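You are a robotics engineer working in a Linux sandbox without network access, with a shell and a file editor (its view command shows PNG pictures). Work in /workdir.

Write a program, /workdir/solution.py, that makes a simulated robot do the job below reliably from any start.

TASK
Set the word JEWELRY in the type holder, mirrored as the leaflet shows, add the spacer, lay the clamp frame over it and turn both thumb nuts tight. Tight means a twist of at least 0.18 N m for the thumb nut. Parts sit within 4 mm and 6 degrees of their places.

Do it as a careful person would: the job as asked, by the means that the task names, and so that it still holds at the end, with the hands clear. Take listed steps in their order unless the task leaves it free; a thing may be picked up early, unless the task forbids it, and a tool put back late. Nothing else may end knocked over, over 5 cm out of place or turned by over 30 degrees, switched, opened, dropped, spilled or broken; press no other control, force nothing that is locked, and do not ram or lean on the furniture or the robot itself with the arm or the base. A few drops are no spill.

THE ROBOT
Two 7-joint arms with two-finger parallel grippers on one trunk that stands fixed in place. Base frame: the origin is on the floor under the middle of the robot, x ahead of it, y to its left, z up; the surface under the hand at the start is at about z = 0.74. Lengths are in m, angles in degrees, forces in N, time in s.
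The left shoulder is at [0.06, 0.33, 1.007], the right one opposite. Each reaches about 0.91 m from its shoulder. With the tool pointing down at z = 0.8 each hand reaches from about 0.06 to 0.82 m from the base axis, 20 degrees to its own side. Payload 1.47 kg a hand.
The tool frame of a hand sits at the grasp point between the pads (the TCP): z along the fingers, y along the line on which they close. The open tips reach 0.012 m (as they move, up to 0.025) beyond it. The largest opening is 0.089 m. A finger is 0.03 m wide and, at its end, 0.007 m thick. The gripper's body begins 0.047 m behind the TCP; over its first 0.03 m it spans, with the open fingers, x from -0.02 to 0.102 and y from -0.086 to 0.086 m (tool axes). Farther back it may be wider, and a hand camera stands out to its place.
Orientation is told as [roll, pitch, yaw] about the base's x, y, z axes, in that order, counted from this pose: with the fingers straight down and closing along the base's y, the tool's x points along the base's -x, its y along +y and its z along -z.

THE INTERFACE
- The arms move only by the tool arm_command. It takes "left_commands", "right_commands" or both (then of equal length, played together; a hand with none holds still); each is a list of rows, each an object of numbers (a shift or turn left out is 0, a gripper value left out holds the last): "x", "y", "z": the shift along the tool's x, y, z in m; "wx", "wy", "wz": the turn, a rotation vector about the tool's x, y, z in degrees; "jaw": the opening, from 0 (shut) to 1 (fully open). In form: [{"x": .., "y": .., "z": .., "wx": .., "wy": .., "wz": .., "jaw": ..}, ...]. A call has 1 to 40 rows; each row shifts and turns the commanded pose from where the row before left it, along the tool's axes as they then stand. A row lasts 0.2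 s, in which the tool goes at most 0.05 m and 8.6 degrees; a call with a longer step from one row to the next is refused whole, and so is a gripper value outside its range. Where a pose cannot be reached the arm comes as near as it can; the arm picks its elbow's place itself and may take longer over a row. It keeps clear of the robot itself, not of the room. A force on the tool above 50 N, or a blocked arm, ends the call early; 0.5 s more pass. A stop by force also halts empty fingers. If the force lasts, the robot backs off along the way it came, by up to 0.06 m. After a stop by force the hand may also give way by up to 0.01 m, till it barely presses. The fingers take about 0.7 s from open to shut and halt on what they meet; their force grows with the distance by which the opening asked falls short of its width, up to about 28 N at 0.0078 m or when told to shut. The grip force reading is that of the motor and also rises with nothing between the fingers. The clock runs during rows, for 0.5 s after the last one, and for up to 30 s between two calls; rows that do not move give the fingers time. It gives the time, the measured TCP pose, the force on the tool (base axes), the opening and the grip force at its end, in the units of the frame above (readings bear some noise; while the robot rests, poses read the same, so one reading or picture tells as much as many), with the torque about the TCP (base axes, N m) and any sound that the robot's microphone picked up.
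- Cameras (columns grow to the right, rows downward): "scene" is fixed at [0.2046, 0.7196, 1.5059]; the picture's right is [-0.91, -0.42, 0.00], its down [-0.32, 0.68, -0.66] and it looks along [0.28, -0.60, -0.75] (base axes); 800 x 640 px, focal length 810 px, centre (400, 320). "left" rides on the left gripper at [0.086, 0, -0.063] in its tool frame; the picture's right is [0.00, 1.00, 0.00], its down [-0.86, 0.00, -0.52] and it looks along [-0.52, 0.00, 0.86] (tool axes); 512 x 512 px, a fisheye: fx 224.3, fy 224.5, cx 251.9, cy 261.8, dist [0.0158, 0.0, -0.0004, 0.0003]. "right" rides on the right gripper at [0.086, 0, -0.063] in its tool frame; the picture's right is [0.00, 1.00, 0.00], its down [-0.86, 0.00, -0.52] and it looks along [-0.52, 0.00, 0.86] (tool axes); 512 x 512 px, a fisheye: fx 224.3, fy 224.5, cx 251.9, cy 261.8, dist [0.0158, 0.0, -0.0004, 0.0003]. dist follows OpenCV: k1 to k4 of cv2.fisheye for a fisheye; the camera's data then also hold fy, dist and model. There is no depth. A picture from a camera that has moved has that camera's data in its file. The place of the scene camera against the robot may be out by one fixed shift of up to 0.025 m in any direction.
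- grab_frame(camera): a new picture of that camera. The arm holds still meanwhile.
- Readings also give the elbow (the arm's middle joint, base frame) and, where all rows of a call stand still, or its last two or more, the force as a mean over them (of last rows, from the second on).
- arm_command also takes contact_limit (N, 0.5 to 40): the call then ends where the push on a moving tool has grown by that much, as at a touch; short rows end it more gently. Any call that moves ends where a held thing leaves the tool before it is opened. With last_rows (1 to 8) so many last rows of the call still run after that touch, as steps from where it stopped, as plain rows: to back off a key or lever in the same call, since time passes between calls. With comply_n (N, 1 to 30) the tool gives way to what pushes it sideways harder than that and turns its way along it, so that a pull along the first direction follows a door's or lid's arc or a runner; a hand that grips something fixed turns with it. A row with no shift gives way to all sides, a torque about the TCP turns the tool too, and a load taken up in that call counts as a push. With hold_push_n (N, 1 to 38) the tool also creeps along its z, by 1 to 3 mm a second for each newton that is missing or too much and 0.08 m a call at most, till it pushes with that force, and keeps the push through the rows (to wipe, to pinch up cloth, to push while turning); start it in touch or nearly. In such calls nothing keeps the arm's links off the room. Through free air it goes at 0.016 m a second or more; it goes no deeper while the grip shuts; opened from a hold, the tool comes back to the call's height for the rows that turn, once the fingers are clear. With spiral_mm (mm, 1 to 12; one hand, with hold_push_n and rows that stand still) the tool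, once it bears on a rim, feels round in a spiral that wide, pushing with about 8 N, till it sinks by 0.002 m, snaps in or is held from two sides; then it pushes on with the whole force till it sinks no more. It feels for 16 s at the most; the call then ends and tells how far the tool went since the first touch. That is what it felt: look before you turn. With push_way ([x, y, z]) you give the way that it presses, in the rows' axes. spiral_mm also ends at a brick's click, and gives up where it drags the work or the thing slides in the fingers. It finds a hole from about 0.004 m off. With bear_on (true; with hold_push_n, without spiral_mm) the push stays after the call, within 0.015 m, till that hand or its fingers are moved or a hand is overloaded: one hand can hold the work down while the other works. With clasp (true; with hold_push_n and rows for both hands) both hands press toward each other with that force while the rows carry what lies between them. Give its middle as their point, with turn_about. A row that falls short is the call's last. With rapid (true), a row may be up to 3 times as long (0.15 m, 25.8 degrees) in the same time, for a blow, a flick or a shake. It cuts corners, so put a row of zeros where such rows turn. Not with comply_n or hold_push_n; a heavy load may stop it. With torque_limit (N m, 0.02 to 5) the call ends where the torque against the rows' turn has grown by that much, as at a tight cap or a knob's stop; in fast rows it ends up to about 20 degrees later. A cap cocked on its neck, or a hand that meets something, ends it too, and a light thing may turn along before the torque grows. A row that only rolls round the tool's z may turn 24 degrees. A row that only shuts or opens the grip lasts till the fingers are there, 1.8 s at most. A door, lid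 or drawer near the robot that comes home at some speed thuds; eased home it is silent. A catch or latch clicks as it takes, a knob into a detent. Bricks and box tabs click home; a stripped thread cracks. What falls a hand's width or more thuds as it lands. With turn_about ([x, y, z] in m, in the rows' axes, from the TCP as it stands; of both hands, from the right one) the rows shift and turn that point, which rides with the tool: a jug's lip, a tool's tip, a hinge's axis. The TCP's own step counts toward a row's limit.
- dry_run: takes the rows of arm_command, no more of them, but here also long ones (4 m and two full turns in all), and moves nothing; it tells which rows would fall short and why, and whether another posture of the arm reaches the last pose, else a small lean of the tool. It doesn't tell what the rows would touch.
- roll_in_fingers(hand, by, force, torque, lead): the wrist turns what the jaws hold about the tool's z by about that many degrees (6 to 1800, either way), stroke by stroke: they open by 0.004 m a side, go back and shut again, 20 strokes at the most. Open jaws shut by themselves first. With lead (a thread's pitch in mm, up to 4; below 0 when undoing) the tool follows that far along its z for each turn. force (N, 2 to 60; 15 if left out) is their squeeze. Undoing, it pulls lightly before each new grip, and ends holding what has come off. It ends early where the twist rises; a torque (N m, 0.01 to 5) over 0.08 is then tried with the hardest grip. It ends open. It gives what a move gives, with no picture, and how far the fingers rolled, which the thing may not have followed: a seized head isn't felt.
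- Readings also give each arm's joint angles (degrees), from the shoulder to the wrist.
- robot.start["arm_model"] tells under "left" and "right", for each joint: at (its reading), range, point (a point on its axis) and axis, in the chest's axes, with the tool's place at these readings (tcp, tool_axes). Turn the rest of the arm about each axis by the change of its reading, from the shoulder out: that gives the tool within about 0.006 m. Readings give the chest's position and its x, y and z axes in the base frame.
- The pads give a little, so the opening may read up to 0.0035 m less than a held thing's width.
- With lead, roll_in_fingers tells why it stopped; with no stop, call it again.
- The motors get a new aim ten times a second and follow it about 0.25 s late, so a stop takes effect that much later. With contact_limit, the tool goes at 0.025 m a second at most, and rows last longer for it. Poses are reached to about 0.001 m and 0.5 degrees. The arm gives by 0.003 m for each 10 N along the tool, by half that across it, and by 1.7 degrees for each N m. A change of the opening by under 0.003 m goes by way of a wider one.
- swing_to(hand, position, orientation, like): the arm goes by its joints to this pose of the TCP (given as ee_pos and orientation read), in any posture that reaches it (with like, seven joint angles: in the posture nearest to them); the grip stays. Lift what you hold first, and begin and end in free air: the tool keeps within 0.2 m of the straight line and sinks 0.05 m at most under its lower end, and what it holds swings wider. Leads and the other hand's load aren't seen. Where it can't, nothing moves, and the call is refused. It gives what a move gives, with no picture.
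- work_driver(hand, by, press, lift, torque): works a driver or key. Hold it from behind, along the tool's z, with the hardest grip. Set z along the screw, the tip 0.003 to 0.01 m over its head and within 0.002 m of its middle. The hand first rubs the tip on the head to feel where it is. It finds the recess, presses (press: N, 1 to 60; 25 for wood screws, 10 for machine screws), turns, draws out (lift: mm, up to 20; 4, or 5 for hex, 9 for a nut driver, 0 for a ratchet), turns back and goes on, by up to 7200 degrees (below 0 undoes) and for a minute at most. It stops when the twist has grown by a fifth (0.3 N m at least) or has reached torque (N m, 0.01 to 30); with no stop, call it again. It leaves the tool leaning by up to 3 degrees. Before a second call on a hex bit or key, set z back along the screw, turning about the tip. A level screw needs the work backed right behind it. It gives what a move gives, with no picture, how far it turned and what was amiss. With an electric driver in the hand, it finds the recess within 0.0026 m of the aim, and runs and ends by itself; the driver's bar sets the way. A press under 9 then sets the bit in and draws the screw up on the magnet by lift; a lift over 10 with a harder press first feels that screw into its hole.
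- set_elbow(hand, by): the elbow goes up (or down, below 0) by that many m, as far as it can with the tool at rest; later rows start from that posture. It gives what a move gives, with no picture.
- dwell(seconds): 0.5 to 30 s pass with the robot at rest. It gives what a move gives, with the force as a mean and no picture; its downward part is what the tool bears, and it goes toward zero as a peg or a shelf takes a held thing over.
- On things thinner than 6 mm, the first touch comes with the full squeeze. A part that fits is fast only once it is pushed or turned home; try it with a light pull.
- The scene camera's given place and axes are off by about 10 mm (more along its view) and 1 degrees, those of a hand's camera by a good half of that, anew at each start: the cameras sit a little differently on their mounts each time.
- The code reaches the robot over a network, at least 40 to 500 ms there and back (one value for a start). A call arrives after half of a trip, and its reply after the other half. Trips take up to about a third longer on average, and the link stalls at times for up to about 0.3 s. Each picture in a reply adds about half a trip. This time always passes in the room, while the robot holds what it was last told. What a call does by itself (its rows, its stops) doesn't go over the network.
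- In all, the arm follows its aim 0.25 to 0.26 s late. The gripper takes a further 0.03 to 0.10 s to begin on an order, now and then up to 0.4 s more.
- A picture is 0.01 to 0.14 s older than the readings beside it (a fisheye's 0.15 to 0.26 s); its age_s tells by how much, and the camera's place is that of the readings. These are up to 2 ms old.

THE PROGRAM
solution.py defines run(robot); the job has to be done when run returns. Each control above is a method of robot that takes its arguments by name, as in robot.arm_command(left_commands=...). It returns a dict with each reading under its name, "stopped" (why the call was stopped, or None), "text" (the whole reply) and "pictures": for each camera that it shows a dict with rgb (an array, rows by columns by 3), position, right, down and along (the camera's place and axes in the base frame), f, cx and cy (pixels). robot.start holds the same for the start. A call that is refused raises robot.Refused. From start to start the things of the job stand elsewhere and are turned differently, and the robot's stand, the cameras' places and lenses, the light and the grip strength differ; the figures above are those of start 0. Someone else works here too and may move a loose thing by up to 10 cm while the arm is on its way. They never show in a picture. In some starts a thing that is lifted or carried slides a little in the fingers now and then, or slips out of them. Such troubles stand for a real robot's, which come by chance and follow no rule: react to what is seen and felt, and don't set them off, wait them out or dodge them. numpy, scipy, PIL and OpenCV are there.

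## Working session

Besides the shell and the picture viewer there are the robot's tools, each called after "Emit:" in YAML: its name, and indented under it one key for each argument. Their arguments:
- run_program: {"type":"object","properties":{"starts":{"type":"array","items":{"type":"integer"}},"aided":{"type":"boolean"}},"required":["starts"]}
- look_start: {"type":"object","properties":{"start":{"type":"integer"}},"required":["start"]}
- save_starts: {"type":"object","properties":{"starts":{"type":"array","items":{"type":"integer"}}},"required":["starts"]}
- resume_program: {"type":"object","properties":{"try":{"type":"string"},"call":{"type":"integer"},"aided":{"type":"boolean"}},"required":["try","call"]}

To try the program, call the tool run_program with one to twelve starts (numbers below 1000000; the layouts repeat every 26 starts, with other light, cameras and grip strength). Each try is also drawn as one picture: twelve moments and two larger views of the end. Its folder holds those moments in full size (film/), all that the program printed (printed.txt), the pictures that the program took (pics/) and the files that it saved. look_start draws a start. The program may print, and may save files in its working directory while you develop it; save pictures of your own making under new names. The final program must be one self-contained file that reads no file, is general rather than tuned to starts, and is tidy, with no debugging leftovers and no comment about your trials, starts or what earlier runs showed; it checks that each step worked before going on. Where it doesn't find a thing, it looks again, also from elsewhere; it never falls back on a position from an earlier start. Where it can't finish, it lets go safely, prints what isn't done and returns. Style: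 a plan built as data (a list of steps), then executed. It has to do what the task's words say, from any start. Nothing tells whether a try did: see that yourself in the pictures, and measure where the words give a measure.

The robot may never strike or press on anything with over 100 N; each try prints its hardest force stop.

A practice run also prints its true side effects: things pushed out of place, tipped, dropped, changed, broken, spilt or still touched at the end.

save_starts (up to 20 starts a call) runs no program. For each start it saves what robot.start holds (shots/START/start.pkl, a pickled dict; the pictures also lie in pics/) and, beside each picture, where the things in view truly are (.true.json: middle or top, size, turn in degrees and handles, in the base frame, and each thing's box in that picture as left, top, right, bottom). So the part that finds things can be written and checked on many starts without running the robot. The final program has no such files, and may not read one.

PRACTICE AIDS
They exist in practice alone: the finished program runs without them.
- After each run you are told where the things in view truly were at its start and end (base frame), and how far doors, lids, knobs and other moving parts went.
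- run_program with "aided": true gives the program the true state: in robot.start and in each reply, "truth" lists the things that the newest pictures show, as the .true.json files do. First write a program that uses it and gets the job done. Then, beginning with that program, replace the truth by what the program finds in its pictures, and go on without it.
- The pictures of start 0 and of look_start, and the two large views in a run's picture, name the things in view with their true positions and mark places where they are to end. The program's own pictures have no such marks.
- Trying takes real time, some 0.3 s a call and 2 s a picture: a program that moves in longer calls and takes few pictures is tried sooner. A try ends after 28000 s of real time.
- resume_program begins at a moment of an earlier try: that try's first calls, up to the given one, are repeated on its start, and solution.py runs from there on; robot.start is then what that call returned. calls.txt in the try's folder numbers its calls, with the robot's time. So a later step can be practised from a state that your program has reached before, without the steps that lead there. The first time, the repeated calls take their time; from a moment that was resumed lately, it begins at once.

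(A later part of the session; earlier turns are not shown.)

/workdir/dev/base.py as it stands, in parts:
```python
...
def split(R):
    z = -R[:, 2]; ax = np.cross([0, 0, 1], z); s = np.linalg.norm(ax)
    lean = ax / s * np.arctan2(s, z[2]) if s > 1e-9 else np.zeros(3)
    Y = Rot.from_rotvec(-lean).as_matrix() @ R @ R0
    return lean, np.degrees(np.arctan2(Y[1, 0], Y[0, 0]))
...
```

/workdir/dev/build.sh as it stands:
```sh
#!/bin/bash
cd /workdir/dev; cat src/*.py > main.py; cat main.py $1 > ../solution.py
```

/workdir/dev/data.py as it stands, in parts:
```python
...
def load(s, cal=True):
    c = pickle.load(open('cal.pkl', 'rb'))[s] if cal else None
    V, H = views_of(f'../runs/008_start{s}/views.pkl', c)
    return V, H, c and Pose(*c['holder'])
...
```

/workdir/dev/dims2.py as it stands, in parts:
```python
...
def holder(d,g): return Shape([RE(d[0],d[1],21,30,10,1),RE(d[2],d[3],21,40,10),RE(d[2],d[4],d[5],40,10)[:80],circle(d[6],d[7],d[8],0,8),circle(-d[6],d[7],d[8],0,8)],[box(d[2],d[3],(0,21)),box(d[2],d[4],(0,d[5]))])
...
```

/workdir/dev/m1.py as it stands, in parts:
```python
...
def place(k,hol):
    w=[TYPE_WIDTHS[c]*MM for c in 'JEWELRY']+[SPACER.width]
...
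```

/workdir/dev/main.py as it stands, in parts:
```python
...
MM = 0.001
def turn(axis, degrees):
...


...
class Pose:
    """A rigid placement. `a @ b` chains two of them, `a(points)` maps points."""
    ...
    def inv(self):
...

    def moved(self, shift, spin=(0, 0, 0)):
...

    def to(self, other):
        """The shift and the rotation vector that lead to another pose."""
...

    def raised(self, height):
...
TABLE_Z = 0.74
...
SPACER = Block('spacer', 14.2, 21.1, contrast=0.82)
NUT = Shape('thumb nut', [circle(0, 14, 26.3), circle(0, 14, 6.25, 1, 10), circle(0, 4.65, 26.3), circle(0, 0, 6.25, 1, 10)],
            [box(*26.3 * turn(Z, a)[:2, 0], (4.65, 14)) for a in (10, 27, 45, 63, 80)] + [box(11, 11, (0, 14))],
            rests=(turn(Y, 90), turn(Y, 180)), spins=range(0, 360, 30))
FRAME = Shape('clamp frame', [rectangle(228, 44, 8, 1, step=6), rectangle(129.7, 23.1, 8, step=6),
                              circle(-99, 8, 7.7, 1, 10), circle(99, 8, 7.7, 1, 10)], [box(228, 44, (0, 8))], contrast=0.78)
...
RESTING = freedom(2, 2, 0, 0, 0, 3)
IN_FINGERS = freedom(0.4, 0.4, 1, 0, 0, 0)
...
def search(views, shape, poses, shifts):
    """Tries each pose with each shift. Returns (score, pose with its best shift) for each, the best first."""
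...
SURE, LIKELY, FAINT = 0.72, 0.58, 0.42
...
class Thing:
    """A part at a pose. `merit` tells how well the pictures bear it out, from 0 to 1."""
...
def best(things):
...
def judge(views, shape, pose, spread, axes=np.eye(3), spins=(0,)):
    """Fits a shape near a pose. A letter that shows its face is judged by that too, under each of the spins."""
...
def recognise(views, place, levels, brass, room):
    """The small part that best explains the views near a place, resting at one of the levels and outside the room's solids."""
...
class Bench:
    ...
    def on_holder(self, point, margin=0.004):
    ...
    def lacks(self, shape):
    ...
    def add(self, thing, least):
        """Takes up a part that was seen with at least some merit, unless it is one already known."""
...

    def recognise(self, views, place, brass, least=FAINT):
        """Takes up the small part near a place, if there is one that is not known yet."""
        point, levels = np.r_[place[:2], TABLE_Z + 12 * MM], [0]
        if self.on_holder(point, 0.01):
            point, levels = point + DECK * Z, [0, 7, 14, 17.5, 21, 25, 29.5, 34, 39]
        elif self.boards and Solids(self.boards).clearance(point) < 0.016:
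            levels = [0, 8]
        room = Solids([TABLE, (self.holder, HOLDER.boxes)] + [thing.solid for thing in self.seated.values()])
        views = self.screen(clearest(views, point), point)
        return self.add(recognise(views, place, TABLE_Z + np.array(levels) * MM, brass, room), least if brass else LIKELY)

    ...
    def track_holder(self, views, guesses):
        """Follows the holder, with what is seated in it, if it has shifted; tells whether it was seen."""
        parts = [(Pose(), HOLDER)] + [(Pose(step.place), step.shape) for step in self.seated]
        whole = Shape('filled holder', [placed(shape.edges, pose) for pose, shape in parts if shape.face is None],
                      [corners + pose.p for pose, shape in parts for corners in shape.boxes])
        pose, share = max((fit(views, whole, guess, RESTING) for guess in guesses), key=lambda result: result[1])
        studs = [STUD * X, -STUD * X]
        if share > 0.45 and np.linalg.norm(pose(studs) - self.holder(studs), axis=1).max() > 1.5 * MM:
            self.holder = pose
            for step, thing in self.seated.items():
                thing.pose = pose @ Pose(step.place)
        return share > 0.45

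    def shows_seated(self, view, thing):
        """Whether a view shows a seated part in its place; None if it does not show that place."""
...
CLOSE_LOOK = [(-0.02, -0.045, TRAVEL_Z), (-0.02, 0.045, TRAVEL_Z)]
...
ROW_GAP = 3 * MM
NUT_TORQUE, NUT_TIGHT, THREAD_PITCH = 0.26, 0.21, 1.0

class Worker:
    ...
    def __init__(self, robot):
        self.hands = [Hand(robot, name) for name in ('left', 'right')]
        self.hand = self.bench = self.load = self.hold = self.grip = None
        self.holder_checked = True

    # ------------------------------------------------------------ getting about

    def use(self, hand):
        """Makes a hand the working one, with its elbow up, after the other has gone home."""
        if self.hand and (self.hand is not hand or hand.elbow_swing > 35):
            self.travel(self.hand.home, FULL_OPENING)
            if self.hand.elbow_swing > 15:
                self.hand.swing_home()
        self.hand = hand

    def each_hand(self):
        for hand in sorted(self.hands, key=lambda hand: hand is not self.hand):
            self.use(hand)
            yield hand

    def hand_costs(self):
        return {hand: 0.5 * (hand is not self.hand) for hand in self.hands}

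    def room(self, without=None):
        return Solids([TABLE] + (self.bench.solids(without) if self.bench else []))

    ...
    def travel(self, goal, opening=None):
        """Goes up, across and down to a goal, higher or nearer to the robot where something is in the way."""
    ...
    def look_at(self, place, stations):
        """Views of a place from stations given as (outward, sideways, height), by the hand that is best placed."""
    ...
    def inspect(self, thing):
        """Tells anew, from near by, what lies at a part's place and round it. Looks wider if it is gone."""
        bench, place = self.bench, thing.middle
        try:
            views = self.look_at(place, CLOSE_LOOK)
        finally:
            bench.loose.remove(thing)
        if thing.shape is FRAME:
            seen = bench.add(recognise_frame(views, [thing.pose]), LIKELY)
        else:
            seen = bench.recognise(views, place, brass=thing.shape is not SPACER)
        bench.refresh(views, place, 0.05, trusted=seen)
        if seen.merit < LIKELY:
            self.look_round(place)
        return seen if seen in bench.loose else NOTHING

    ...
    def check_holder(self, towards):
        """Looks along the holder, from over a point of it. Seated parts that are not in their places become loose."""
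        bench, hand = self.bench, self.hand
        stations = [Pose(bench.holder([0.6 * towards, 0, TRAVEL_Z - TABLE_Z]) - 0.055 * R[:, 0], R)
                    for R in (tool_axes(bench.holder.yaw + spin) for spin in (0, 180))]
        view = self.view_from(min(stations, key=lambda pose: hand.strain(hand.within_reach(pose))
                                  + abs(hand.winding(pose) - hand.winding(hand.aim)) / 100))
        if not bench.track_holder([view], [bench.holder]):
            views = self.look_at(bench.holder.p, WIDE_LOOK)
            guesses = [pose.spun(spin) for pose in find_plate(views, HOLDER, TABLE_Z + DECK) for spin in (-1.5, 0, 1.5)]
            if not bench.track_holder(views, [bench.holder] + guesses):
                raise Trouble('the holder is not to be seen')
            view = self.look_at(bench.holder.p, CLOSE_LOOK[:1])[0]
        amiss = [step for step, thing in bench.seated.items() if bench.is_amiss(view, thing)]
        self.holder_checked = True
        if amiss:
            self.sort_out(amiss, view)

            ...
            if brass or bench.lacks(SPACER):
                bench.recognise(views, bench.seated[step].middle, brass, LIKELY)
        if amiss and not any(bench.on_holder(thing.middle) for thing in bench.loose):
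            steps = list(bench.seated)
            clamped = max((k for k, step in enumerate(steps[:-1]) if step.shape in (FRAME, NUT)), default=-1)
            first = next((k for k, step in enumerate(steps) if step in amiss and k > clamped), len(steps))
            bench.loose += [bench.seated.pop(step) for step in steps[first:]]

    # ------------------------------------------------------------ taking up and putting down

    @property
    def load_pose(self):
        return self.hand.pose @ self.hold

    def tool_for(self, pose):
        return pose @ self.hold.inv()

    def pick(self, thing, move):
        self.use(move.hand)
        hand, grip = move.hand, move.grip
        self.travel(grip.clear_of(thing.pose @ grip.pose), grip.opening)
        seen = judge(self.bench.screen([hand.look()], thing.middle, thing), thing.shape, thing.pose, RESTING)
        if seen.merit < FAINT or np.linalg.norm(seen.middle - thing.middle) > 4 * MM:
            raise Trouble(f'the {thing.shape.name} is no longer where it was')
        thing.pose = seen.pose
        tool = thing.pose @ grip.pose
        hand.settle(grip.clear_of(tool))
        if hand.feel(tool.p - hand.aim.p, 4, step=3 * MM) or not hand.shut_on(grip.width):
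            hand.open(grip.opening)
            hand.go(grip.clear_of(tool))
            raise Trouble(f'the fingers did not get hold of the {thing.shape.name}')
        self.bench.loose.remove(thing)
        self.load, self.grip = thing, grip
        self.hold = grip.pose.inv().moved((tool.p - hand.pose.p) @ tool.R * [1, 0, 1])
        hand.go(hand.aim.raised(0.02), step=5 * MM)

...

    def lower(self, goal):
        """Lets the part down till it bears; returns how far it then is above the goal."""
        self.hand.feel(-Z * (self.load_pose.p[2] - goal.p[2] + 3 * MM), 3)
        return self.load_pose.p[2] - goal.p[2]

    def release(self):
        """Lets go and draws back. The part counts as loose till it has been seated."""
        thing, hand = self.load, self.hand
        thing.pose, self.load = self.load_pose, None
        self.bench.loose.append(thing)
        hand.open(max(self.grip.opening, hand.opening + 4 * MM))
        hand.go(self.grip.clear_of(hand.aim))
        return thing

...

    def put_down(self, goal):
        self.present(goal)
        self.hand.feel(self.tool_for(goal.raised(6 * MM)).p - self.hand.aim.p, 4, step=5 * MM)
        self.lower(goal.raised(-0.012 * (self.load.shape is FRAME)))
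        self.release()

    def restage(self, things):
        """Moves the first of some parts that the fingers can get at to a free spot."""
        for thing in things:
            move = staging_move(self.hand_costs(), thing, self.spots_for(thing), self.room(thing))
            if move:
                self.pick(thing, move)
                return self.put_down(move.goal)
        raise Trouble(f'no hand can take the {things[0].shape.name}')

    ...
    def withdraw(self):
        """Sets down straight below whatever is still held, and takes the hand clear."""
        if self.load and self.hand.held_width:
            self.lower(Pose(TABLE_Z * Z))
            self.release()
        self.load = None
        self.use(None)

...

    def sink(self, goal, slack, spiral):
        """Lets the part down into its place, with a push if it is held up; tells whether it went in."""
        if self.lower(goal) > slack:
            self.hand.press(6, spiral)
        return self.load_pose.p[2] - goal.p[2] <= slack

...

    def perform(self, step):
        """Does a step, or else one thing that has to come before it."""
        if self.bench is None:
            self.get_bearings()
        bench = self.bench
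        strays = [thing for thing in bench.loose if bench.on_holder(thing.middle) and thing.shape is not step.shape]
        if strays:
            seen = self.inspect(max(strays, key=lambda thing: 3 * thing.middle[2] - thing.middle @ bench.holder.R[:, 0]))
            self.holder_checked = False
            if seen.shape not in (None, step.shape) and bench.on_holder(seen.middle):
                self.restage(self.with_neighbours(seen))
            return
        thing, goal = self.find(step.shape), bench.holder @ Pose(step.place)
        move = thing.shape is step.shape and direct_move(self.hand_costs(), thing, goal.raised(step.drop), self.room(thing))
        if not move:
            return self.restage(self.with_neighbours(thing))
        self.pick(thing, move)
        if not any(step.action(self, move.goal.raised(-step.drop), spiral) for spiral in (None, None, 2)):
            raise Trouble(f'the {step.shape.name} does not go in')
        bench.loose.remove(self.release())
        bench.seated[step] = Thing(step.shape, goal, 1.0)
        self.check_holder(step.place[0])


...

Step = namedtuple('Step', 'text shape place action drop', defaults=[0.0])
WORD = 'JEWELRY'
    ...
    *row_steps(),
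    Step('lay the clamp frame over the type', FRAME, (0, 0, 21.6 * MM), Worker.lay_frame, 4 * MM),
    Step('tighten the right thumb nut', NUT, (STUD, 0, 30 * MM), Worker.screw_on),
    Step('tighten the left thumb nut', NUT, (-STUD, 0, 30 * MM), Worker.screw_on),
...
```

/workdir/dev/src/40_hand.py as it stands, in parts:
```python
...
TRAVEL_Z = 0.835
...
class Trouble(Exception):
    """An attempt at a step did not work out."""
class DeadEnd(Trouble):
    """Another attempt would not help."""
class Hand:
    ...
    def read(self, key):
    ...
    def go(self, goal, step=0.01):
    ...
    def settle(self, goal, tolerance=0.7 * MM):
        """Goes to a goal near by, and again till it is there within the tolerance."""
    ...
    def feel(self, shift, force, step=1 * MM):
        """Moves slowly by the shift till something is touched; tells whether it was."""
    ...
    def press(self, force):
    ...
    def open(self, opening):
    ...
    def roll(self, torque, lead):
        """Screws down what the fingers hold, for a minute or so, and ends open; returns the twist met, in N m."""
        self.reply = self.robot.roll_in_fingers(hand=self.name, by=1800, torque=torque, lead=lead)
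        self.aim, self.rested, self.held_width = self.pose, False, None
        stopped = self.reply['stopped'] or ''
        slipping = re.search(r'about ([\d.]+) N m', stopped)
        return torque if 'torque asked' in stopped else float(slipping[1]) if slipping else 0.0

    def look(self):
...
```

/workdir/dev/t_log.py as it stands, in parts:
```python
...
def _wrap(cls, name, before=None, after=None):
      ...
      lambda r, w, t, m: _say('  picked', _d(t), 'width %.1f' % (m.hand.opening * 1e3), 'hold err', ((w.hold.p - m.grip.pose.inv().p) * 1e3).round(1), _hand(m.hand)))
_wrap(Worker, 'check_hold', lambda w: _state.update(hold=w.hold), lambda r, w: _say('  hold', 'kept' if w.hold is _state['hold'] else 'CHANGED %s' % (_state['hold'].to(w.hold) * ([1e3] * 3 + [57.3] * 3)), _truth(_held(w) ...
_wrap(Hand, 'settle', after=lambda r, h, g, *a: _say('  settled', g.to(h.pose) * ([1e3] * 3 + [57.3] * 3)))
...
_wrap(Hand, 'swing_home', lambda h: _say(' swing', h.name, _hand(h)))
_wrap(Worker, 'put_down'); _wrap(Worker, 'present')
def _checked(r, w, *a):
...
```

```bash
cd /workdir/dev; cat > ed.py <<'EOF'
def sub(path, old, new, count=1):
    s=open(path).read(); assert s.count(old)>=1, (path, old); open(path,'w').write(s.replace(old,new,count))
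def between(path, a, b, new):
    s=open(path).read(); i=s.index(a); j=s.index(b,i) if b else len(s); open(path,'w').write(s[:i]+new+s[j:])
G,P,GR,V,T,H,M,W,PL=['/workdir/dev/src/'+n+'.py' for n in '10_geometry 20_parts 25_gripper 30_vision 35_things 40_hand 45_moves 50_work 60_plan'.split()]
LOG='/workdir/dev/t_log.py'
EOF
python - <<'EOF'
from ed import *
sub(T, "axis=1).max() > 1.5 * MM:\n            self.holder = pose", "axis=1).max() > 2 * MM:\n            self.holder = pose")
sub(W, "NUT_TORQUE, NUT_TIGHT", """PROBES = [radius * MM * turn(Z, 360 * k / count)[:, 0] for radius, count in ((0, 2), (1.1, 6), (2, 10)) for k in range(count)]
NUT_TORQUE, NUT_TIGHT""")
between(W, "        amiss = [step for step, thing in bench.seated.items()", "    # ------------------------------------------------------------ taking up", '''        self.holder_checked = True
        amiss = [step for step, thing in bench.seated.items() if bench.shows_seated(view, thing) is False]
        if amiss and all(step.shape is not NUT for step in bench.seated):
            self.sort_out(amiss, view)

    def sort_out(self, amiss, view):
        """Takes a second look at seated parts that seem amiss, as something may merely lie on top of them.

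        Else the frame has to come off again, or, without it, the row from the first such part on.
        """
        bench = self.bench
        views = [view] + self.look_at(bench.seated[amiss[0]].middle, CLOSE_LOOK)
        amiss = [step for step in amiss if not any(bench.shows_seated(other, bench.seated[step]) for other in views)]
        for step, brass in product(amiss, (True, False)):
            if brass or bench.lacks(SPACER):
                bench.recognise(views, bench.seated[step].middle, brass, LIKELY)
        if amiss and not any(bench.on_holder(thing.middle) for thing in bench.loose):
            steps = list(bench.seated)
            first = -1 if steps[-1].shape is FRAME else steps.index(amiss[0])
            bench.loose += [bench.seated.pop(step) for step in steps[first:]]

''')
between(W, "        hand.go(hand.aim.raised(0.02), step=5 * MM)", "    def release(", '''        if hand.feel(0.02 * Z, 10, step=4 * MM):
            self.release()
            raise Trouble(f'the {thing.shape.name} is stuck')

    def check_hold(self):
        """Looks how far the part has slid down between the pads."""
        views, pose = [self.hand.look()], self.load_pose
        seen = best(judge(views, self.load.shape, pose.raised(-slide), IN_FINGERS) for slide in np.arange(-2, 14, 1.5) * MM)
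        self.hold = self.hand.pose.inv() @ seen.pose

    def carry_over(self, goal):
        tool = self.tool_for(goal)
        self.travel(tool.raised(max(TRAVEL_Z - tool.p[2], 0.035)))

    def lower(self, goal, step=1 * MM):
        """Lets the part down till it bears; returns how far it then is above the goal."""
        if not self.hand.feel(-Z * (self.load_pose.p[2] - goal.p[2] + 7 * MM), 3, step):
            raise Trouble(f'nothing bears the {self.load.shape.name} where it is to go')
        return self.load_pose.p[2] - goal.p[2]

''')
between(W, "    def put_down(", "    def restage(", '''    def put_down(self, goal):
        self.carry_over(goal)
        self.hand.go(self.tool_for(goal.raised(0.02)))
        self.hand.feel(-0.04 * Z, 3, step=1.5 * MM)
        self.release()

''')
sub(W, "            self.lower(Pose(TABLE_Z * Z))\n", "            self.hand.feel(-0.15 * Z, 3, step=2 * MM)\n")
sub(W, "    def lower(self, goal, step=1 * MM):", "    def lower(self, goal):")
sub(W, "+ 7 * MM), 3, step):", "+ 7 * MM), 3):")
between(W, "    def sink(", "    def perform(", '''    def hover(self, goal, height):
        self.hand.settle(self.tool_for(goal.raised(height)), 0.5 * MM)

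    def sink(self, goal, slack):
        """Lets the part down into its place, with a light push if it is held up; tells whether it went in."""
        if self.lower(goal) > slack:
            self.hand.press(6)
        return self.load_pose.p[2] - goal.p[2] <= slack

    def push_home(self):
        """Slides the held block along the row till it bears on its neighbour or on the pocket's end."""
        self.hand.feel(self.bench.holder.R[:, 0] * (ROW_GAP + 3.5 * MM), 3.5, step=0.6 * MM)

    def set_letter(self, goal):
        beside = goal.moved(-ROW_GAP * self.bench.holder.R[:, 0])
        self.hover(beside, 0.011)
        if not self.sink(beside, 3.5 * MM):
            return False
        self.hand.go(self.hand.aim.raised(0.5 * MM))
        self.push_home()
        return True

    def set_spacer(self, goal):
        self.hover(goal.moved(-ROW_GAP * self.bench.holder.R[:, 0]), 0.011)
        self.push_home()
        return self.sink(goal, 3.5 * MM)

    def lay_frame(self, goal):
        self.hover(goal, 0.021)
        return self.sink(goal, 5 * MM)

    def screw_on(self, goal):
        """Sets the nut on its stud and, if it holds against a light pull, rolls it down tight."""
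        hand = self.hand
        self.hover(goal, 0.011)
        self.lower(goal)
        if not hand.feel(3 * MM * Z, 2.5, step=0.6 * MM):
            return False
        twists = []
        while max(twists, default=0) < NUT_TORQUE and sum(twist >= NUT_TIGHT for twist in twists) < 3:
            if len(twists) == 8:
                raise DeadEnd('the thumb nut does not come tight')
            twists.append(hand.roll(NUT_TORQUE, THREAD_PITCH))
            if self.load_pose.p[2] < goal.p[2] - 1 * MM:
                hand.go(hand.aim.raised(goal.p[2] - self.load_pose.p[2]))
        return True

    def seat(self, step, goal):
        """Takes the held part to its place. Where it does not go in at once, it is tried a little to each side."""
        self.carry_over(goal)
        self.check_hold()
        self.holder_checked = False
        if not any(step.action(self, goal.moved(offset)) for offset in PROBES[:step.probes]):
            raise Trouble(f'the {step.shape.name} does not go in')
        self.bench.loose.remove(self.release())
        self.bench.seated[step] = Thing(step.shape, self.bench.holder @ Pose(step.place), 1.0)
        self.check_holder(step.place[0])

''')
between(W, "        if not any(step.action(self, move.goal.raised", None, "        self.seat(step, move.goal.raised(-step.drop))\n\n\n")
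sub(H, """        slipping = re.search(""", """        if 'nothing' in stopped:
            raise Trouble('the part has got away from the fingers')
        slipping = re.search(""")
sub(PL, "'text shape place action drop', defaults=[0.0]", "'text shape place action probes drop', defaults=[8, 0.0]")
sub(PL, "Worker.lay_frame, 4 * MM", "Worker.lay_frame, 18, 4 * MM")
sub(PL, "Worker.screw_on)", "Worker.screw_on, 18)", 2)
sub(T, "    def recognise(self, views, place, brass, least=FAINT):\n        \"\"\"Takes up the small part near a place, if there is one that is not known yet.\"\"\"",
 "    def recognise(self, views, place, brass, least=FAINT, expected=None):\n        \"\"\"Takes up the small part near a place, if there is one that is not known yet.\"\"\"")
sub(T, """        return self.add(recognise(views, place, TABLE_Z + np.array(levels) * MM, brass, room), least if brass else LIKELY)""",
"""        found = [recognise(views, place, TABLE_Z + np.array(levels) * MM, brass, room)]
        if expected:
            found.append(judge(views, expected.shape, expected.pose, RESTING))
        return self.add(best(found), least if brass else LIKELY)""")
sub(W, "brass=thing.shape is not SPACER)", "brass=thing.shape is not SPACER, expected=thing)")
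sub(LOG, "_wrap(Worker, 'present')", "_wrap(Worker, 'carry_over')")
sub(LOG, "'kept' if w.hold is _state['hold'] else 'CHANGED %s' % (_state['hold'].to(w.hold) * ([1e3] * 3 + [57.3] * 3))", "('kept %s' if abs(_state['hold'].to(w.hold)[2]) < 0.0015 else 'CHANGED %s') % (_state['hold'].to(w.hold)[:3] * 1e3)")
EOF
./build.sh t_log.py; python -c "import main"; cat > lg.sh <<'EOF'
#!/bin/bash
# brief log of a batch
for d in /workdir/runs/$1_*; do echo "== $d: $(grep END $d/log.txt) | restages $(grep -c RESTAGE $d/log.txt) | tries $(awk '/ hold /{if(n)printf "%d",n; n=0; h=1} /settled/{if(h)n++} /checked|TROUBLE/{h=0} END{print n}' $d/log.txt)"; grep -E "CHANGED|AMISS|TROUBLE|sorted|survey|Error|pressed|noted|dropped from|none" $d/log.txt | grep -v "survey \[0. 0. 0.\]$" | sed 's/ F\[.*//' | cut -c1-${2:-170} | head -${3:-14}; done
EOF
chmod +x lg.sh
```

```text
(no output)
```

Emit:
run_program:
  starts: [3,6,7,10,17,18,20,2]
  aided: true

```text
start 3: the program ran to its end; ended at 1025 s after 500 calls; force stops 0; side effects: none; picture: runs/013_start3/film.png
truly, at the start (base frame, m): letter j type middle [0.617, 0.257, 0.76], turned -73.0 degrees; letter e type middle [0.611, 0.15, 0.752], turned 93.0 degrees; letter w type middle [0.741, 0.379, 0.753], turned -90.0 degrees; letter e type middle [0.715, 0.258, 0.752], turned 179.0 degrees; letter l type middle [0.401, 0.241, 0.752], turned 91.0 degrees; letter r type middle [0.48, 0.194, 0.752], turned -89.0 degrees; letter y type middle [0.584, 0.403, 0.756], turned -29.0 degrees; spacer middle [0.613, 0.018, 0.75], turned 73.0 degrees; clamp frame middle [0.594, -0.256, 0.756], turned -26.0 degrees; thumb nut middle [0.43, 0.042, 0.747], turned 77.0 degrees; thumb nut middle [0.683,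 -0.089, 0.747], turned -32.0 degrees; type holder middle [0.534, 0.05, 0.759], turned -90.0 degrees; letter f type middle [0.507, 0.26, 0.76], turned -88.0 degrees; type board middle [0.566, 0.31, 0.744], turned -90.0 degrees; frame rest middle [0.594, -0.256, 0.746], turned -116.0 degrees; letter p type middle [0.626, 0.311, 0.76], turned -89.0 degrees
truly, at the end (base frame, m): letter j type middle [0.534, -0.008, 0.766], turned -90.0 degrees; letter e type middle [0.534, 0.043, 0.766], turned -90.0 degrees; letter w type middle [0.534, 0.024, 0.766], turned -90.0 degrees; letter e type middle [0.534, 0.005, 0.766], turned -90.0 degrees; letter l type middle [0.534, 0.058, 0.766], turned -90.0 degrees; letter r type middle [0.534, 0.073, 0.766], turned -90.0 degrees; letter y type middle [0.534, 0.09, 0.766], turned -90.0 degrees; spacer middle [0.534, 0.106, 0.764], turned 90.0 degrees; clamp frame middle [0.535, 0.051, 0.766], turned 90.0 degrees; thumb nut middle [0.534, 0.149, 0.777], turned -127.0 degrees; thumb nut middle [0.534, -0.049, 0.777], turned -34.0 degrees; ring pad middle [0.504, -0.465, 0.749], turned -95.0 degrees; ring box middle [0.514, -0.38, 0.757], turned -104.0 degrees; ring box middle [0.509, -0.55, 0.757], turned -84.0 degrees; earring pad middle [0.619, -0.46, 0.748], turned -86.0 degrees; letter f type middle [0.507, 0.26, 0.76], turned -88.0 degrees
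Trying again: the part has slipped out of the fingers.
Trying again: the part has slipped out of the fingers.
Trying again: the part has slipped out of the fingers.

start 6: the program ran to its end; ended at 1278 s after 612 calls; force stops 0; side effects: none; picture: runs/013_start6/film.png
truly, at the start (base frame, m): letter j type middle [0.631, 0.265, 0.76], turned -114.0 degrees; letter e type middle [0.711, 0.107, 0.752], turned -104.0 degrees; letter w type middle [0.491, 0.303, 0.752], turned -114.0 degrees; letter e type middle [0.649, -0.105, 0.752], turned 15.0 degrees; letter l type middle [0.592, 0.376, 0.747], turned 44.0 degrees; letter r type middle [0.574, 0.403, 0.752], turned -7.0 degrees; letter y type middle [0.565, 0.021, 0.752], turned 98.0 degrees; spacer middle [0.769, -0.08, 0.75], turned 82.0 degrees; clamp frame middle [0.623, -0.243, 0.756], turned 30.0 degrees; thumb nut middle [0.471, 0.087, 0.747], turned 156.0 degrees; thumb nut middle [0.72, -0.085, 0.747], turned 69.0 degrees; letter f type middle [0.604, 0.23, 0.76], turned -88.0 degrees; frame rest middle [0.623, -0.243, 0.746], turned -60.0 degrees; type holder middle [0.634, 0.05, 0.759], turned -90.0 degrees; type board middle [0.664, 0.28, 0.744], turned -90.0 degrees; letter p type middle [0.724, 0.28, 0.76], turned -89.0 degrees
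truly, at the end (base frame, m): letter j type middle [0.634, -0.008, 0.766], turned -90.0 degrees; letter e type middle [0.634, 0.005, 0.766], turned -90.0 degrees; letter w type middle [0.634, 0.024, 0.766], turned -90.0 degrees; letter e type middle [0.634, 0.043, 0.766], turned -90.0 degrees; letter l type middle [0.634, 0.057, 0.766], turned -90.0 degrees; letter r type middle [0.634, 0.072, 0.766], turned -90.0 degrees; letter y type middle [0.634, 0.09, 0.766], turned -90.0 degrees; spacer middle [0.634, 0.105, 0.764], turned 90.0 degrees; clamp frame middle [0.634, 0.05, 0.766], turned 90.0 degrees; thumb nut middle [0.634, -0.049, 0.777], turned -91.0 degrees; thumb nut middle [0.634, 0.149, 0.777], turned 136.0 degrees; ring pad middle [0.604, -0.465, 0.749], turned -95.0 degrees; ring box middle [0.614, -0.38, 0.757], turned -104.0 degrees; ring box middle [0.609, -0.55, 0.757], turned -84.0 degrees; letter f type middle [0.604, 0.23, 0.76], turned -88.0 degrees; earring pad middle [0.719, -0.46, 0.748], turned -86.0 degrees
Trying again: the part has slipped out of the fingers.
Trying again: the part has slipped out of the fingers.
Trying again: stopped in row 1 (left hand): the held thing left the tool; the commanded pose is now the measured one.

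start 7: the program ran to its end; ended at 1041 s after 444 calls; force stops 0; side effects: none; picture: runs/013_start7/film.png
truly, at the start (base frame, m): letter j type middle [0.613, 0.036, 0.752], turned -159.0 degrees; letter e type middle [0.439, 0.017, 0.752], turned -43.0 degrees; letter w type middle [0.678, 0.279, 0.753], turned -157.0 degrees; letter e type middle [0.523, 0.417, 0.747], turned -112.0 degrees; letter l type middle [0.614, 0.147, 0.752], turned -160.0 degrees; letter r type middle [0.682, 0.094, 0.752], turned -125.0 degrees; letter y type middle [0.633, 0.098, 0.752], turned 101.0 degrees; spacer middle [0.702, 0.176, 0.75], turned 143.0 degrees; clamp frame middle [0.603, -0.221, 0.756], turned 5.0 degrees; thumb nut middle [0.646, -0.071, 0.747], turned 30.0 degrees; thumb nut middle [0.708, -0.075, 0.747], turned -7.0 degrees; letter f type middle [0.489, 0.272, 0.76], turned -90.0 degrees; type holder middle [0.534, 0.05, 0.759], turned -90.0 degrees; frame rest middle [0.603, -0.221, 0.746], turned -85.0 degrees; type board middle [0.551, 0.32, 0.744], turned -92.0 degrees; ring box middle [0.514, -0.38, 0.757], turned -104.0 degrees
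truly, at the end (base frame, m): letter j type middle [0.534, -0.008, 0.766], turned -90.0 degrees; letter e type middle [0.534, 0.005, 0.766], turned -90.0 degrees; letter w type middle [0.534, 0.024, 0.766], turned -90.0 degrees; letter e type middle [0.534, 0.043, 0.766], turned -90.0 degrees; letter l type middle [0.534, 0.057, 0.766], turned -90.0 degrees; letter r type middle [0.534, 0.073, 0.766], turned -90.0 degrees; letter y type middle [0.534, 0.09, 0.766], turned -90.0 degrees; spacer middle [0.534, 0.105, 0.764], turned -90.0 degrees; ring pad middle [0.504, -0.465, 0.749], turned -95.0 degrees; ring box middle [0.514, -0.38, 0.757], turned -104.0 degrees; ring box middle [0.509, -0.55, 0.757], turned -84.0 degrees; letter f type middle [0.489, 0.272, 0.76], turned -90.0 degrees; type board middle [0.551, 0.32, 0.744], turned -92.0 degrees; earring pad middle [0.619, -0.46, 0.748], turned -86.0 degrees; earring box middle [0.631, -0.375, 0.765], turned 97.0 degrees; earring box middle [0.624, -0.545, 0.754], turned -95.0 degrees

start 10: the program ran to its end; ended at 1422 s after 692 calls; force stops 0; side effects: none; picture: runs/013_start10/film.png
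truly, at the start (base frame, m): letter j type middle [0.771, 0.206, 0.752], turned -55.0 degrees; letter e type middle [0.633, -0.099, 0.752], turned -81.0 degrees; letter w type middle [0.599, 0.034, 0.753], turned 85.0 degrees; letter e type middle [0.491, 0.299, 0.752], turned 47.0 degrees; letter l type middle [0.417, -0.161, 0.752], turned -90.0 degrees; letter r type middle [0.628, 0.125, 0.76], turned -164.0 degrees; letter y type middle [0.421, 0.006, 0.752], turned -81.0 degrees; spacer middle [0.662, -0.139, 0.75], turned 7.0 degrees; clamp frame middle [0.547, -0.236, 0.756], turned 1.0 degrees; thumb nut middle [0.671, -0.402, 0.747], turned -122.0 degrees; thumb nut middle [0.661, 0.064, 0.747], turned 162.0 degrees; frame rest middle [0.547, -0.236, 0.746], turned -89.0 degrees; type holder middle [0.534, -0.05, 0.759], turned -90.0 degrees; letter f type middle [0.504, 0.13, 0.76], turned -88.0 degrees; ring box middle [0.514, -0.48, 0.757], turned -104.0 degrees; earring box middle [0.631, -0.475, 0.765], turned 97.0 degrees
truly, at the end (base frame, m): letter j type middle [0.534, -0.108, 0.766], turned -90.0 degrees; letter e type middle [0.534, -0.057, 0.766], turned -90.0 degrees; letter w type middle [0.534, -0.076, 0.766], turned -90.0 degrees; letter e type middle [0.534, -0.095, 0.766], turned -90.0 degrees; letter l type middle [0.534, -0.042, 0.766], turned -90.0 degrees; letter r type middle [0.534, -0.027, 0.766], turned -90.0 degrees; letter y type middle [0.534, -0.01, 0.766], turned -90.0 degrees; spacer middle [0.534, 0.006, 0.764], turned -90.0 degrees; clamp frame middle [0.534, -0.049, 0.766], turned 90.0 degrees; thumb nut middle [0.534, 0.049, 0.777], turned 3.0 degrees; thumb nut middle [0.534, -0.149, 0.777], turned -21.0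 degrees; ring box middle [0.514, -0.48, 0.757], turned -104.0 degrees; ring pad middle [0.504, -0.565, 0.749], turned -95.0 degrees; earring box middle [0.631, -0.475, 0.765], turned 97.0 degrees; ring box middle [0.509, -0.65, 0.757], turned -84.0 degrees; earring pad middle [0.619, -0.56, 0.748], turned -86.0 degrees
Trying again: the part has slipped out of the fingers.
Trying again: stopped in row 1 (left hand): the held thing left the tool; the commanded pose is now the measured one.
Trying again: the part has slipped out of the fingers.
Trying again: the part has slipped out of the fingers.
Trying again: the letter E is no longer where it was.
Trying again: the letter E is no longer where it was.
Trying again: the letter E is no longer where it was.
Trying again: the letter E is no longer where it was.
Trying again: the letter E is no longer where it was.
Trying again: the letter E is no longer where it was.
Trying again: the letter E is no longer where it was.
Trying again: the letter E is no longer where it was.
Trying again: the letter E is no longer where it was.
Trying again: the letter E is no longer where it was.
Trying again: the letter E is no longer where it was.
Trying again: the letter E is no longer where it was.
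Trying again: the letter E is no longer where it was.

start 17: the program ran to its end; ended at 876 s after 379 calls; force stops 0; side effects: none; picture: runs/013_start17/film.png
truly, at the start (base frame, m): letter j type middle [0.774, 0.376, 0.752], turned -54.0 degrees; letter e type middle [0.703, 0.409, 0.752], turned 17.0 degrees; letter w type middle [0.619, 0.138, 0.753], turned 46.0 degrees; letter e type middle [0.491, 0.331, 0.76], turned -7.0 degrees; letter l type middle [0.413, 0.079, 0.752], turned -140.0 degrees; letter r type middle [0.408, 0.321, 0.752], turned 76.0 degrees; letter y type middle [0.603, 0.23, 0.757], turned 149.0 degrees; spacer middle [0.674, 0.131, 0.75], turned -91.0 degrees; clamp frame middle [0.552, -0.164, 0.756], turned -5.0 degrees; thumb nut middle [0.608, 0.025, 0.747], turned -121.0 degrees; thumb nut middle [0.632, -0.034, 0.747], turned -81.0 degrees; letter f type middle [0.508, 0.264, 0.76], turned -86.0 degrees; type holder middle [0.534, 0.1, 0.759], turned -90.0 degrees; frame rest middle [0.552, -0.164, 0.746], turned -95.0 degrees; type board middle [0.566, 0.317, 0.744], turned -88.0 degrees; letter p type middle [0.626, 0.319, 0.76], turned -87.0 degrees
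truly, at the end (base frame, m): letter j type middle [0.534, 0.042, 0.766], turned -90.0 degrees; letter e type middle [0.534, 0.093, 0.766], turned -90.0 degrees; letter w type middle [0.534, 0.074, 0.766], turned -90.0 degrees; letter e type middle [0.534, 0.055, 0.766], turned -90.0 degrees; letter l type middle [0.534, 0.107, 0.766], turned -90.0 degrees; letter r type middle [0.534, 0.122, 0.766], turned -90.0 degrees; letter y type middle [0.534, 0.139, 0.766], turned -90.0 degrees; spacer middle [0.534, 0.155, 0.764], turned -90.0 degrees; clamp frame middle [0.534, 0.1, 0.766], turned 90.0 degrees; thumb nut middle [0.534, 0.199, 0.777], turned -137.0 degrees; ring box middle [0.509, -0.5, 0.757], turned -84.0 degrees; ring pad middle [0.504, -0.415, 0.749], turned -95.0 degrees; ring box middle [0.514, -0.33, 0.757], turned -104.0 degrees; letter f type middle [0.508, 0.264, 0.76], turned -86.0 degrees; earring pad middle [0.619, -0.41, 0.748], turned -86.0 degrees; earring box middle [0.624, -0.495, 0.754], turned -95.0 degrees

start 18: the program ran to its end; ended at 1040 s after 428 calls; force stops 0; side effects: none; picture: runs/013_start18/film.png
truly, at the start (base frame, m): letter j type middle [0.47, 0.214, 0.752], turned -26.0 degrees; letter e type middle [0.749, 0.242, 0.752], turned 179.0 degrees; letter w type middle [0.512, 0.26, 0.756], turned 171.0 degrees; letter e type middle [0.676, 0.265, 0.76], turned -16.0 degrees; letter l type middle [0.68, 0.065, 0.752], turned 92.0 degrees; letter r type middle [0.732, 0.052, 0.752], turned -154.0 degrees; letter y type middle [0.748, 0.192, 0.752], turned 22.0 degrees; spacer middle [0.504, -0.038, 0.75], turned -141.0 degrees; clamp frame middle [0.657, -0.2, 0.756], turned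 0.0 degrees; thumb nut middle [0.669, -0.272, 0.747], turned -17.0 degrees; thumb nut middle [0.706, -0.056, 0.747], turned -27.0 degrees; letter f type middle [0.557, 0.257, 0.76], turned -86.0 degrees; type board middle [0.616, 0.309, 0.744], turned -88.0 degrees; letter p type middle [0.676, 0.311, 0.76], turned -87.0 degrees; frame rest middle [0.657, -0.2, 0.746], turned -90.0 degrees; ring box middle [0.564, -0.38, 0.757], turned -104.0 degrees
truly, at the end (base frame, m): letter j type middle [0.584, -0.008, 0.766], turned -90.0 degrees; letter e type middle [0.584, 0.043, 0.766], turned -90.0 degrees; letter w type middle [0.584, 0.024, 0.766], turned -90.0 degrees; letter e type middle [0.584, 0.005, 0.766], turned -90.0 degrees; letter l type middle [0.584, 0.057, 0.766], turned -90.0 degrees; letter r type middle [0.584, 0.072, 0.766], turned -90.0 degrees; letter y type middle [0.584, 0.09, 0.766], turned -90.0 degrees; spacer middle [0.584, 0.105, 0.764], turned -90.0 degrees; clamp frame middle [0.585, 0.05, 0.766], turned 90.0 degrees; ring pad middle [0.554, -0.465, 0.749], turned -95.0 degrees; ring box middle [0.564, -0.38, 0.757], turned -104.0 degrees; ring box middle [0.559, -0.55, 0.757], turned -84.0 degrees; letter f type middle [0.557, 0.257, 0.76], turned -86.0 degrees; earring pad middle [0.669, -0.46, 0.748], turned -86.0 degrees; type board middle [0.616, 0.309, 0.744], turned -88.0 degrees; earring box middle [0.681, -0.375, 0.765], turned 97.0 degrees
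Trying again: the part has slipped out of the fingers.

start 20: the program ran to its end; ended at 1087 s after 432 calls; force stops 0; side effects: none; picture: runs/013_start20/film.png
truly, at the start (base frame, m): letter j type middle [0.673, 0.277, 0.746], turned 3.0 degrees; letter e type middle [0.608, 0.095, 0.752], turned -40.0 degrees; letter w type middle [0.702, 0.176, 0.753], turned -147.0 degrees; letter e type middle [0.378, -0.004, 0.752], turned 16.0 degrees; letter l type middle [0.444, 0.099, 0.752], turned -165.0 degrees; letter r type middle [0.639, 0.005, 0.752], turned 91.0 degrees; letter y type middle [0.299, 0.223, 0.752], turned 37.0 degrees; spacer middle [0.681, -0.224, 0.75], turned 85.0 degrees; clamp frame middle [0.483, -0.263, 0.756], turned 3.0 degrees; thumb nut middle [0.687, -0.001, 0.747], turned -104.0 degrees; thumb nut middle [0.632, -0.074, 0.747], turned -163.0 degrees; letter p type middle [0.624, 0.23, 0.76], turned -89.0 degrees; type board middle [0.564, 0.23, 0.744], turned -90.0 degrees; letter f type middle [0.504, 0.18, 0.76], turned -88.0 degrees; type holder middle [0.534, 0.0, 0.759], turned -90.0 degrees; frame rest middle [0.483, -0.263, 0.746], turned -87.0 degrees
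truly, at the end (base frame, m): letter j type middle [0.534, -0.058, 0.766], turned -90.0 degrees; letter e type middle [0.534, -0.007, 0.766], turned -90.0 degrees; letter w type middle [0.534, -0.026, 0.766], turned -90.0 degrees; letter e type middle [0.534, -0.045, 0.766], turned -90.0 degrees; letter l type middle [0.534, 0.007, 0.766], turned -90.0 degrees; letter r type middle [0.535, 0.023, 0.766], turned -90.0 degrees; letter y type middle [0.534, 0.04, 0.766], turned -90.0 degrees; spacer middle [0.534, 0.055, 0.764], turned 90.0 degrees; clamp frame middle [0.535, 0.001, 0.766], turned 90.0 degrees; thumb nut middle [0.534, -0.099, 0.777], turned 14.0 degrees; thumb nut middle [0.534, 0.099, 0.777], turned -33.0 degrees; ring box middle [0.514, -0.43, 0.757], turned -104.0 degrees; ring pad middle [0.504, -0.515, 0.749], turned -95.0 degrees; ring box middle [0.509, -0.6, 0.757], turned -84.0 degrees; earring box middle [0.631, -0.425, 0.765], turned 97.0 degrees; earring pad middle [0.619, -0.51, 0.748], turned -86.0 degrees

start 2: the program ran to its end; ended at 910 s after 413 calls; force stops 0; side effects: none; picture: runs/013_start2/film.png
truly, at the start (base frame, m): letter j type middle [0.684, 0.261, 0.752], turned -63.0 degrees; letter e type middle [0.537, 0.171, 0.76], turned -8.0 degrees; letter w type middle [0.68, 0.015, 0.753], turned -26.0 degrees; letter e type middle [0.404, -0.039, 0.752], turned -145.0 degrees; letter l type middle [0.628, 0.016, 0.752], turned -22.0 degrees; letter r type middle [0.747, 0.232, 0.752], turned -9.0 degrees; letter y type middle [0.471, 0.053, 0.752], turned -15.0 degrees; spacer middle [0.535, -0.255, 0.75], turned -92.0 degrees; clamp frame middle [0.461, -0.348, 0.756], turned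 8.0 degrees; thumb nut middle [0.395, -0.095, 0.747], turned -133.0 degrees; thumb nut middle [0.644, -0.083, 0.747], turned 164.0 degrees; letter f type middle [0.485, 0.143, 0.76], turned -88.0 degrees; type board middle [0.544, 0.193, 0.744], turned -90.0 degrees; letter p type middle [0.604, 0.193, 0.76], turned -89.0 degrees; type holder middle [0.534, -0.05, 0.759], turned -90.0 degrees; frame rest middle [0.461, -0.348, 0.746], turned -82.0 degrees
truly, at the end (base frame, m): letter j type middle [0.534, -0.108, 0.766], turned -90.0 degrees; letter e type middle [0.534, -0.057, 0.766], turned -90.0 degrees; letter w type middle [0.534, -0.076, 0.766], turned -90.0 degrees; letter e type middle [0.534, -0.095, 0.766], turned -90.0 degrees; letter l type middle [0.534, -0.043, 0.766], turned -90.0 degrees; letter r type middle [0.534, -0.027, 0.766], turned -90.0 degrees; letter y type middle [0.534, -0.01, 0.766], turned -90.0 degrees; clamp frame middle [0.534, -0.05, 0.766], turned 89.0 degrees; thumb nut middle [0.534, -0.149, 0.777], turned -132.0 degrees; thumb nut middle [0.534, 0.049, 0.777], turned -46.0 degrees; ring box middle [0.514, -0.48, 0.757], turned -104.0 degrees; frame rest middle [0.461, -0.348, 0.746], turned -82.0 degrees; ring pad middle [0.504, -0.565, 0.749], turned -95.0 degrees; earring box middle [0.631, -0.475, 0.765], turned 97.0 degrees; ring box middle [0.509, -0.65, 0.757], turned -84.0 degrees; earring pad middle [0.619, -0.56, 0.748], turned -86.0 degrees
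Trying again: the letter W is no longer where it was.
```

```bash
cd /workdir/dev; ./lg.sh 013
```

```text
== /workdir/runs/013_start10: 1421.8 END cpu 76 views 155 | restages 18 | tries 11111111111111
 138.3  TROUBLE Trying again: the part has slipped out of the fingers. call 57 at [763. 216. 794.] width 0.0
 139.4  TROUBLE Trying again: stopped in row 1 (left hand): the held thing left the tool; the commanded pose is now the measured one. call 58 at [764. 219. 799.] width 0.
 184.7    noted letter J m0.79 at [770.4 208.7 752.5] y-41 t0 | true off [0.6 0.3 0.5] dy-1 t0
 213.0  TROUBLE Trying again: the part has slipped out of the fingers. call 97 at [696. 168. 835.] width 0.0
 226.8    noted letter F m0.74 at [729.4 174.  746.3] y-102 t90 | true off [-225.4  -44.    13.7] dy14 t0
 350.7  TROUBLE Trying again: the part has slipped out of the fingers. call 158 at [552. -86. 836.] width 0.0
 362.9    noted letter E m0.75 at [631.3 -74.7 747.2] y36 t90 | true off [-0.3 -0.3 -0.2] dy56 t90
 491.2  TROUBLE Trying again: the letter E is no longer where it was. call 224 at [629. -63. 787.] width 0.031
 505.3  TROUBLE Trying again: the letter E is no longer where it was. call 230 at [631. -62. 788.] width 0.0308
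 519.3  TROUBLE Trying again: the letter E is no longer where it was. call 236 at [632. -64. 787.] width 0.0311
 533.1  TROUBLE Trying again: the letter E is no longer where it was. call 242 at [631. -63. 787.] width 0.0311
 546.8  TROUBLE Trying again: the letter E is no longer where it was. call 248 at [631. -62. 786.] width 0.0301
 560.8  TROUBLE Trying again: the letter E is no longer where it was. call 254 at [629. -64. 786.] width 0.0305
 574.7  TROUBLE Trying again: the letter E is no longer where it was. call 260 at [630. -64. 786.] width 0.0311
== /workdir/runs/013_start17:  875.9 END cpu 41 views 75 | restages 0 | tries 11111111111
== /workdir/runs/013_start18: 1039.8 END cpu 43 views 86 | restages 1 | tries 111111111111
 144.9  TROUBLE Trying again: the part has slipped out of the fingers. call 57 at [557.  46. 835.] width 0.0
 158.0    noted letter J m0.81 at [490.7 128.6 752.5] y-46 t0 | true off [ 0.3 -0.6 -0.5] dy-1 t0
 500.4   hold CHANGED [-0.1 -0.   6.1] | true off [ 0.2  0.  -0.5] dy0 t2 view 64
 555.3   pressed [-55.8   1.   13.7] r[-0.   0.1  0.1]
== /workdir/runs/013_start2:  910.3 END cpu 36 views 87 | restages 1 | tries 111111111111
 194.2  TROUBLE Trying again: the letter W is no longer where it was. call 93 at [675.  17. 798.] width 0.0313
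 214.8    noted letter W m0.83 at [689.1  84.9 752.5] y-25 t0 | true off [-0.1  0.1  0.5] dy-1 t0
 214.8  inspect letter W -> none  view 38
== /workdir/runs/013_start20: 1087.1 END cpu 41 views 81 | restages 2 | tries 1111111111111
 366.2   hold CHANGED [ 0.   0.2 -1.8] | true off [-0.2 -0.  -1.8] dy0 t0 view 39
 509.3   hold CHANGED [-0.4  0.3  2.1] | true off [ 0.4 -0.4 -0.2] dy-0 t2 view 54
 612.4   hold CHANGED [0.4 0.1 5.8] | true off [ 0.   0.3 -0.5] dy-0 t1 view 64
 625.4   pressed [-55.5  -0.3  14.8] r[ 0.1 -0.4  0.2]
== /workdir/runs/013_start3: 1024.8 END cpu 50 views 102 | restages 1 | tries 111111111211
 131.0  TROUBLE Trying again: the part has slipped out of the fingers. call 56 at [581. 139. 834.] width 0.0
 141.8    noted letter J m0.87 at [589.4 209.6 752.5] y-100 t0 | true off [ 0.6  0.4 -0.5] dy1 t0
 238.5   hold CHANGED [0.1 0.1 6.1] | true off [-0.2  0.7  5.7] dy1 t1 view 39
 278.8  TROUBLE Trying again: the part has slipped out of the fingers. call 141 at [700. 314. 834.] width 0.0001
 288.9    noted letter W m0.88 at [729.9 381.9 752.5] y-92 t0 | true off [ 0.1  0.1 -0.5] dy-1 t0
 407.9   pressed [-11.2   0.6  13.6] r[-0.1 -0.1  0.1]
 482.6  TROUBLE Trying again: the part has slipped out of the fingers. call 255 at [534.  98. 835.] width 0.0
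 493.4    noted letter Y m0.85 at [465.5 121.9 752.5] y125 t0 | true off [ 0.5  0.1 -0.5] dy0 t0
 612.6   pressed [-0.4 -0.5 31.9] r[ 0.   0.3 -0.1]
== /workdir/runs/013_start6: 1277.6 END cpu 60 views 122 | restages 5 | tries 1111111111111111
 266.6  TROUBLE Trying again: the part has slipped out of the fingers. call 127 at [639. -73. 833.] width 0.0
 280.9    noted letter E m0.69 at [ 624.  -120.4  747.2] y-145 t90 | true off [-0.   0.4 -0.2] dy-19 t90
 280.9    noted spacer m0.58 at [767.9 -80.9 750.6] y81 t0 | true off [ 1.1  0.9 -0.6] dy1 t0
 280.9    dropped from list spacer m0.67 at [767.9 -80.5 750.5] y84 t0 | true off [ 1.1  0.5 -0.5] dy-2 t0
 526.2  TROUBLE Trying again: the part has slipped out of the fingers. call 239 at [469.   5. 795.] width 0.0
 527.2  TROUBLE Trying again: stopped in row 1 (left hand): the held thing left the tool; the commanded pose is now the measured one. call 240 at [471.   4. 800.] width 0
 571.1    noted letter L m0.78 at [462.4  -0.8 752.5] y-139 t0 | true off [ 0.6 -0.2  0.5] dy0 t0
 783.6   pressed [-55.3   0.8  14.4] r[0.1 0.1 0. ]
 816.1   hold CHANGED [ 0.3 -0.3  3.8] | true off [ 0.5 -0.2 -0.2] dy-180 t0 view 107
== /workdir/runs/013_start7: 1040.6 END cpu 39 views 88 | restages 3 | tries 11111111111111
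```

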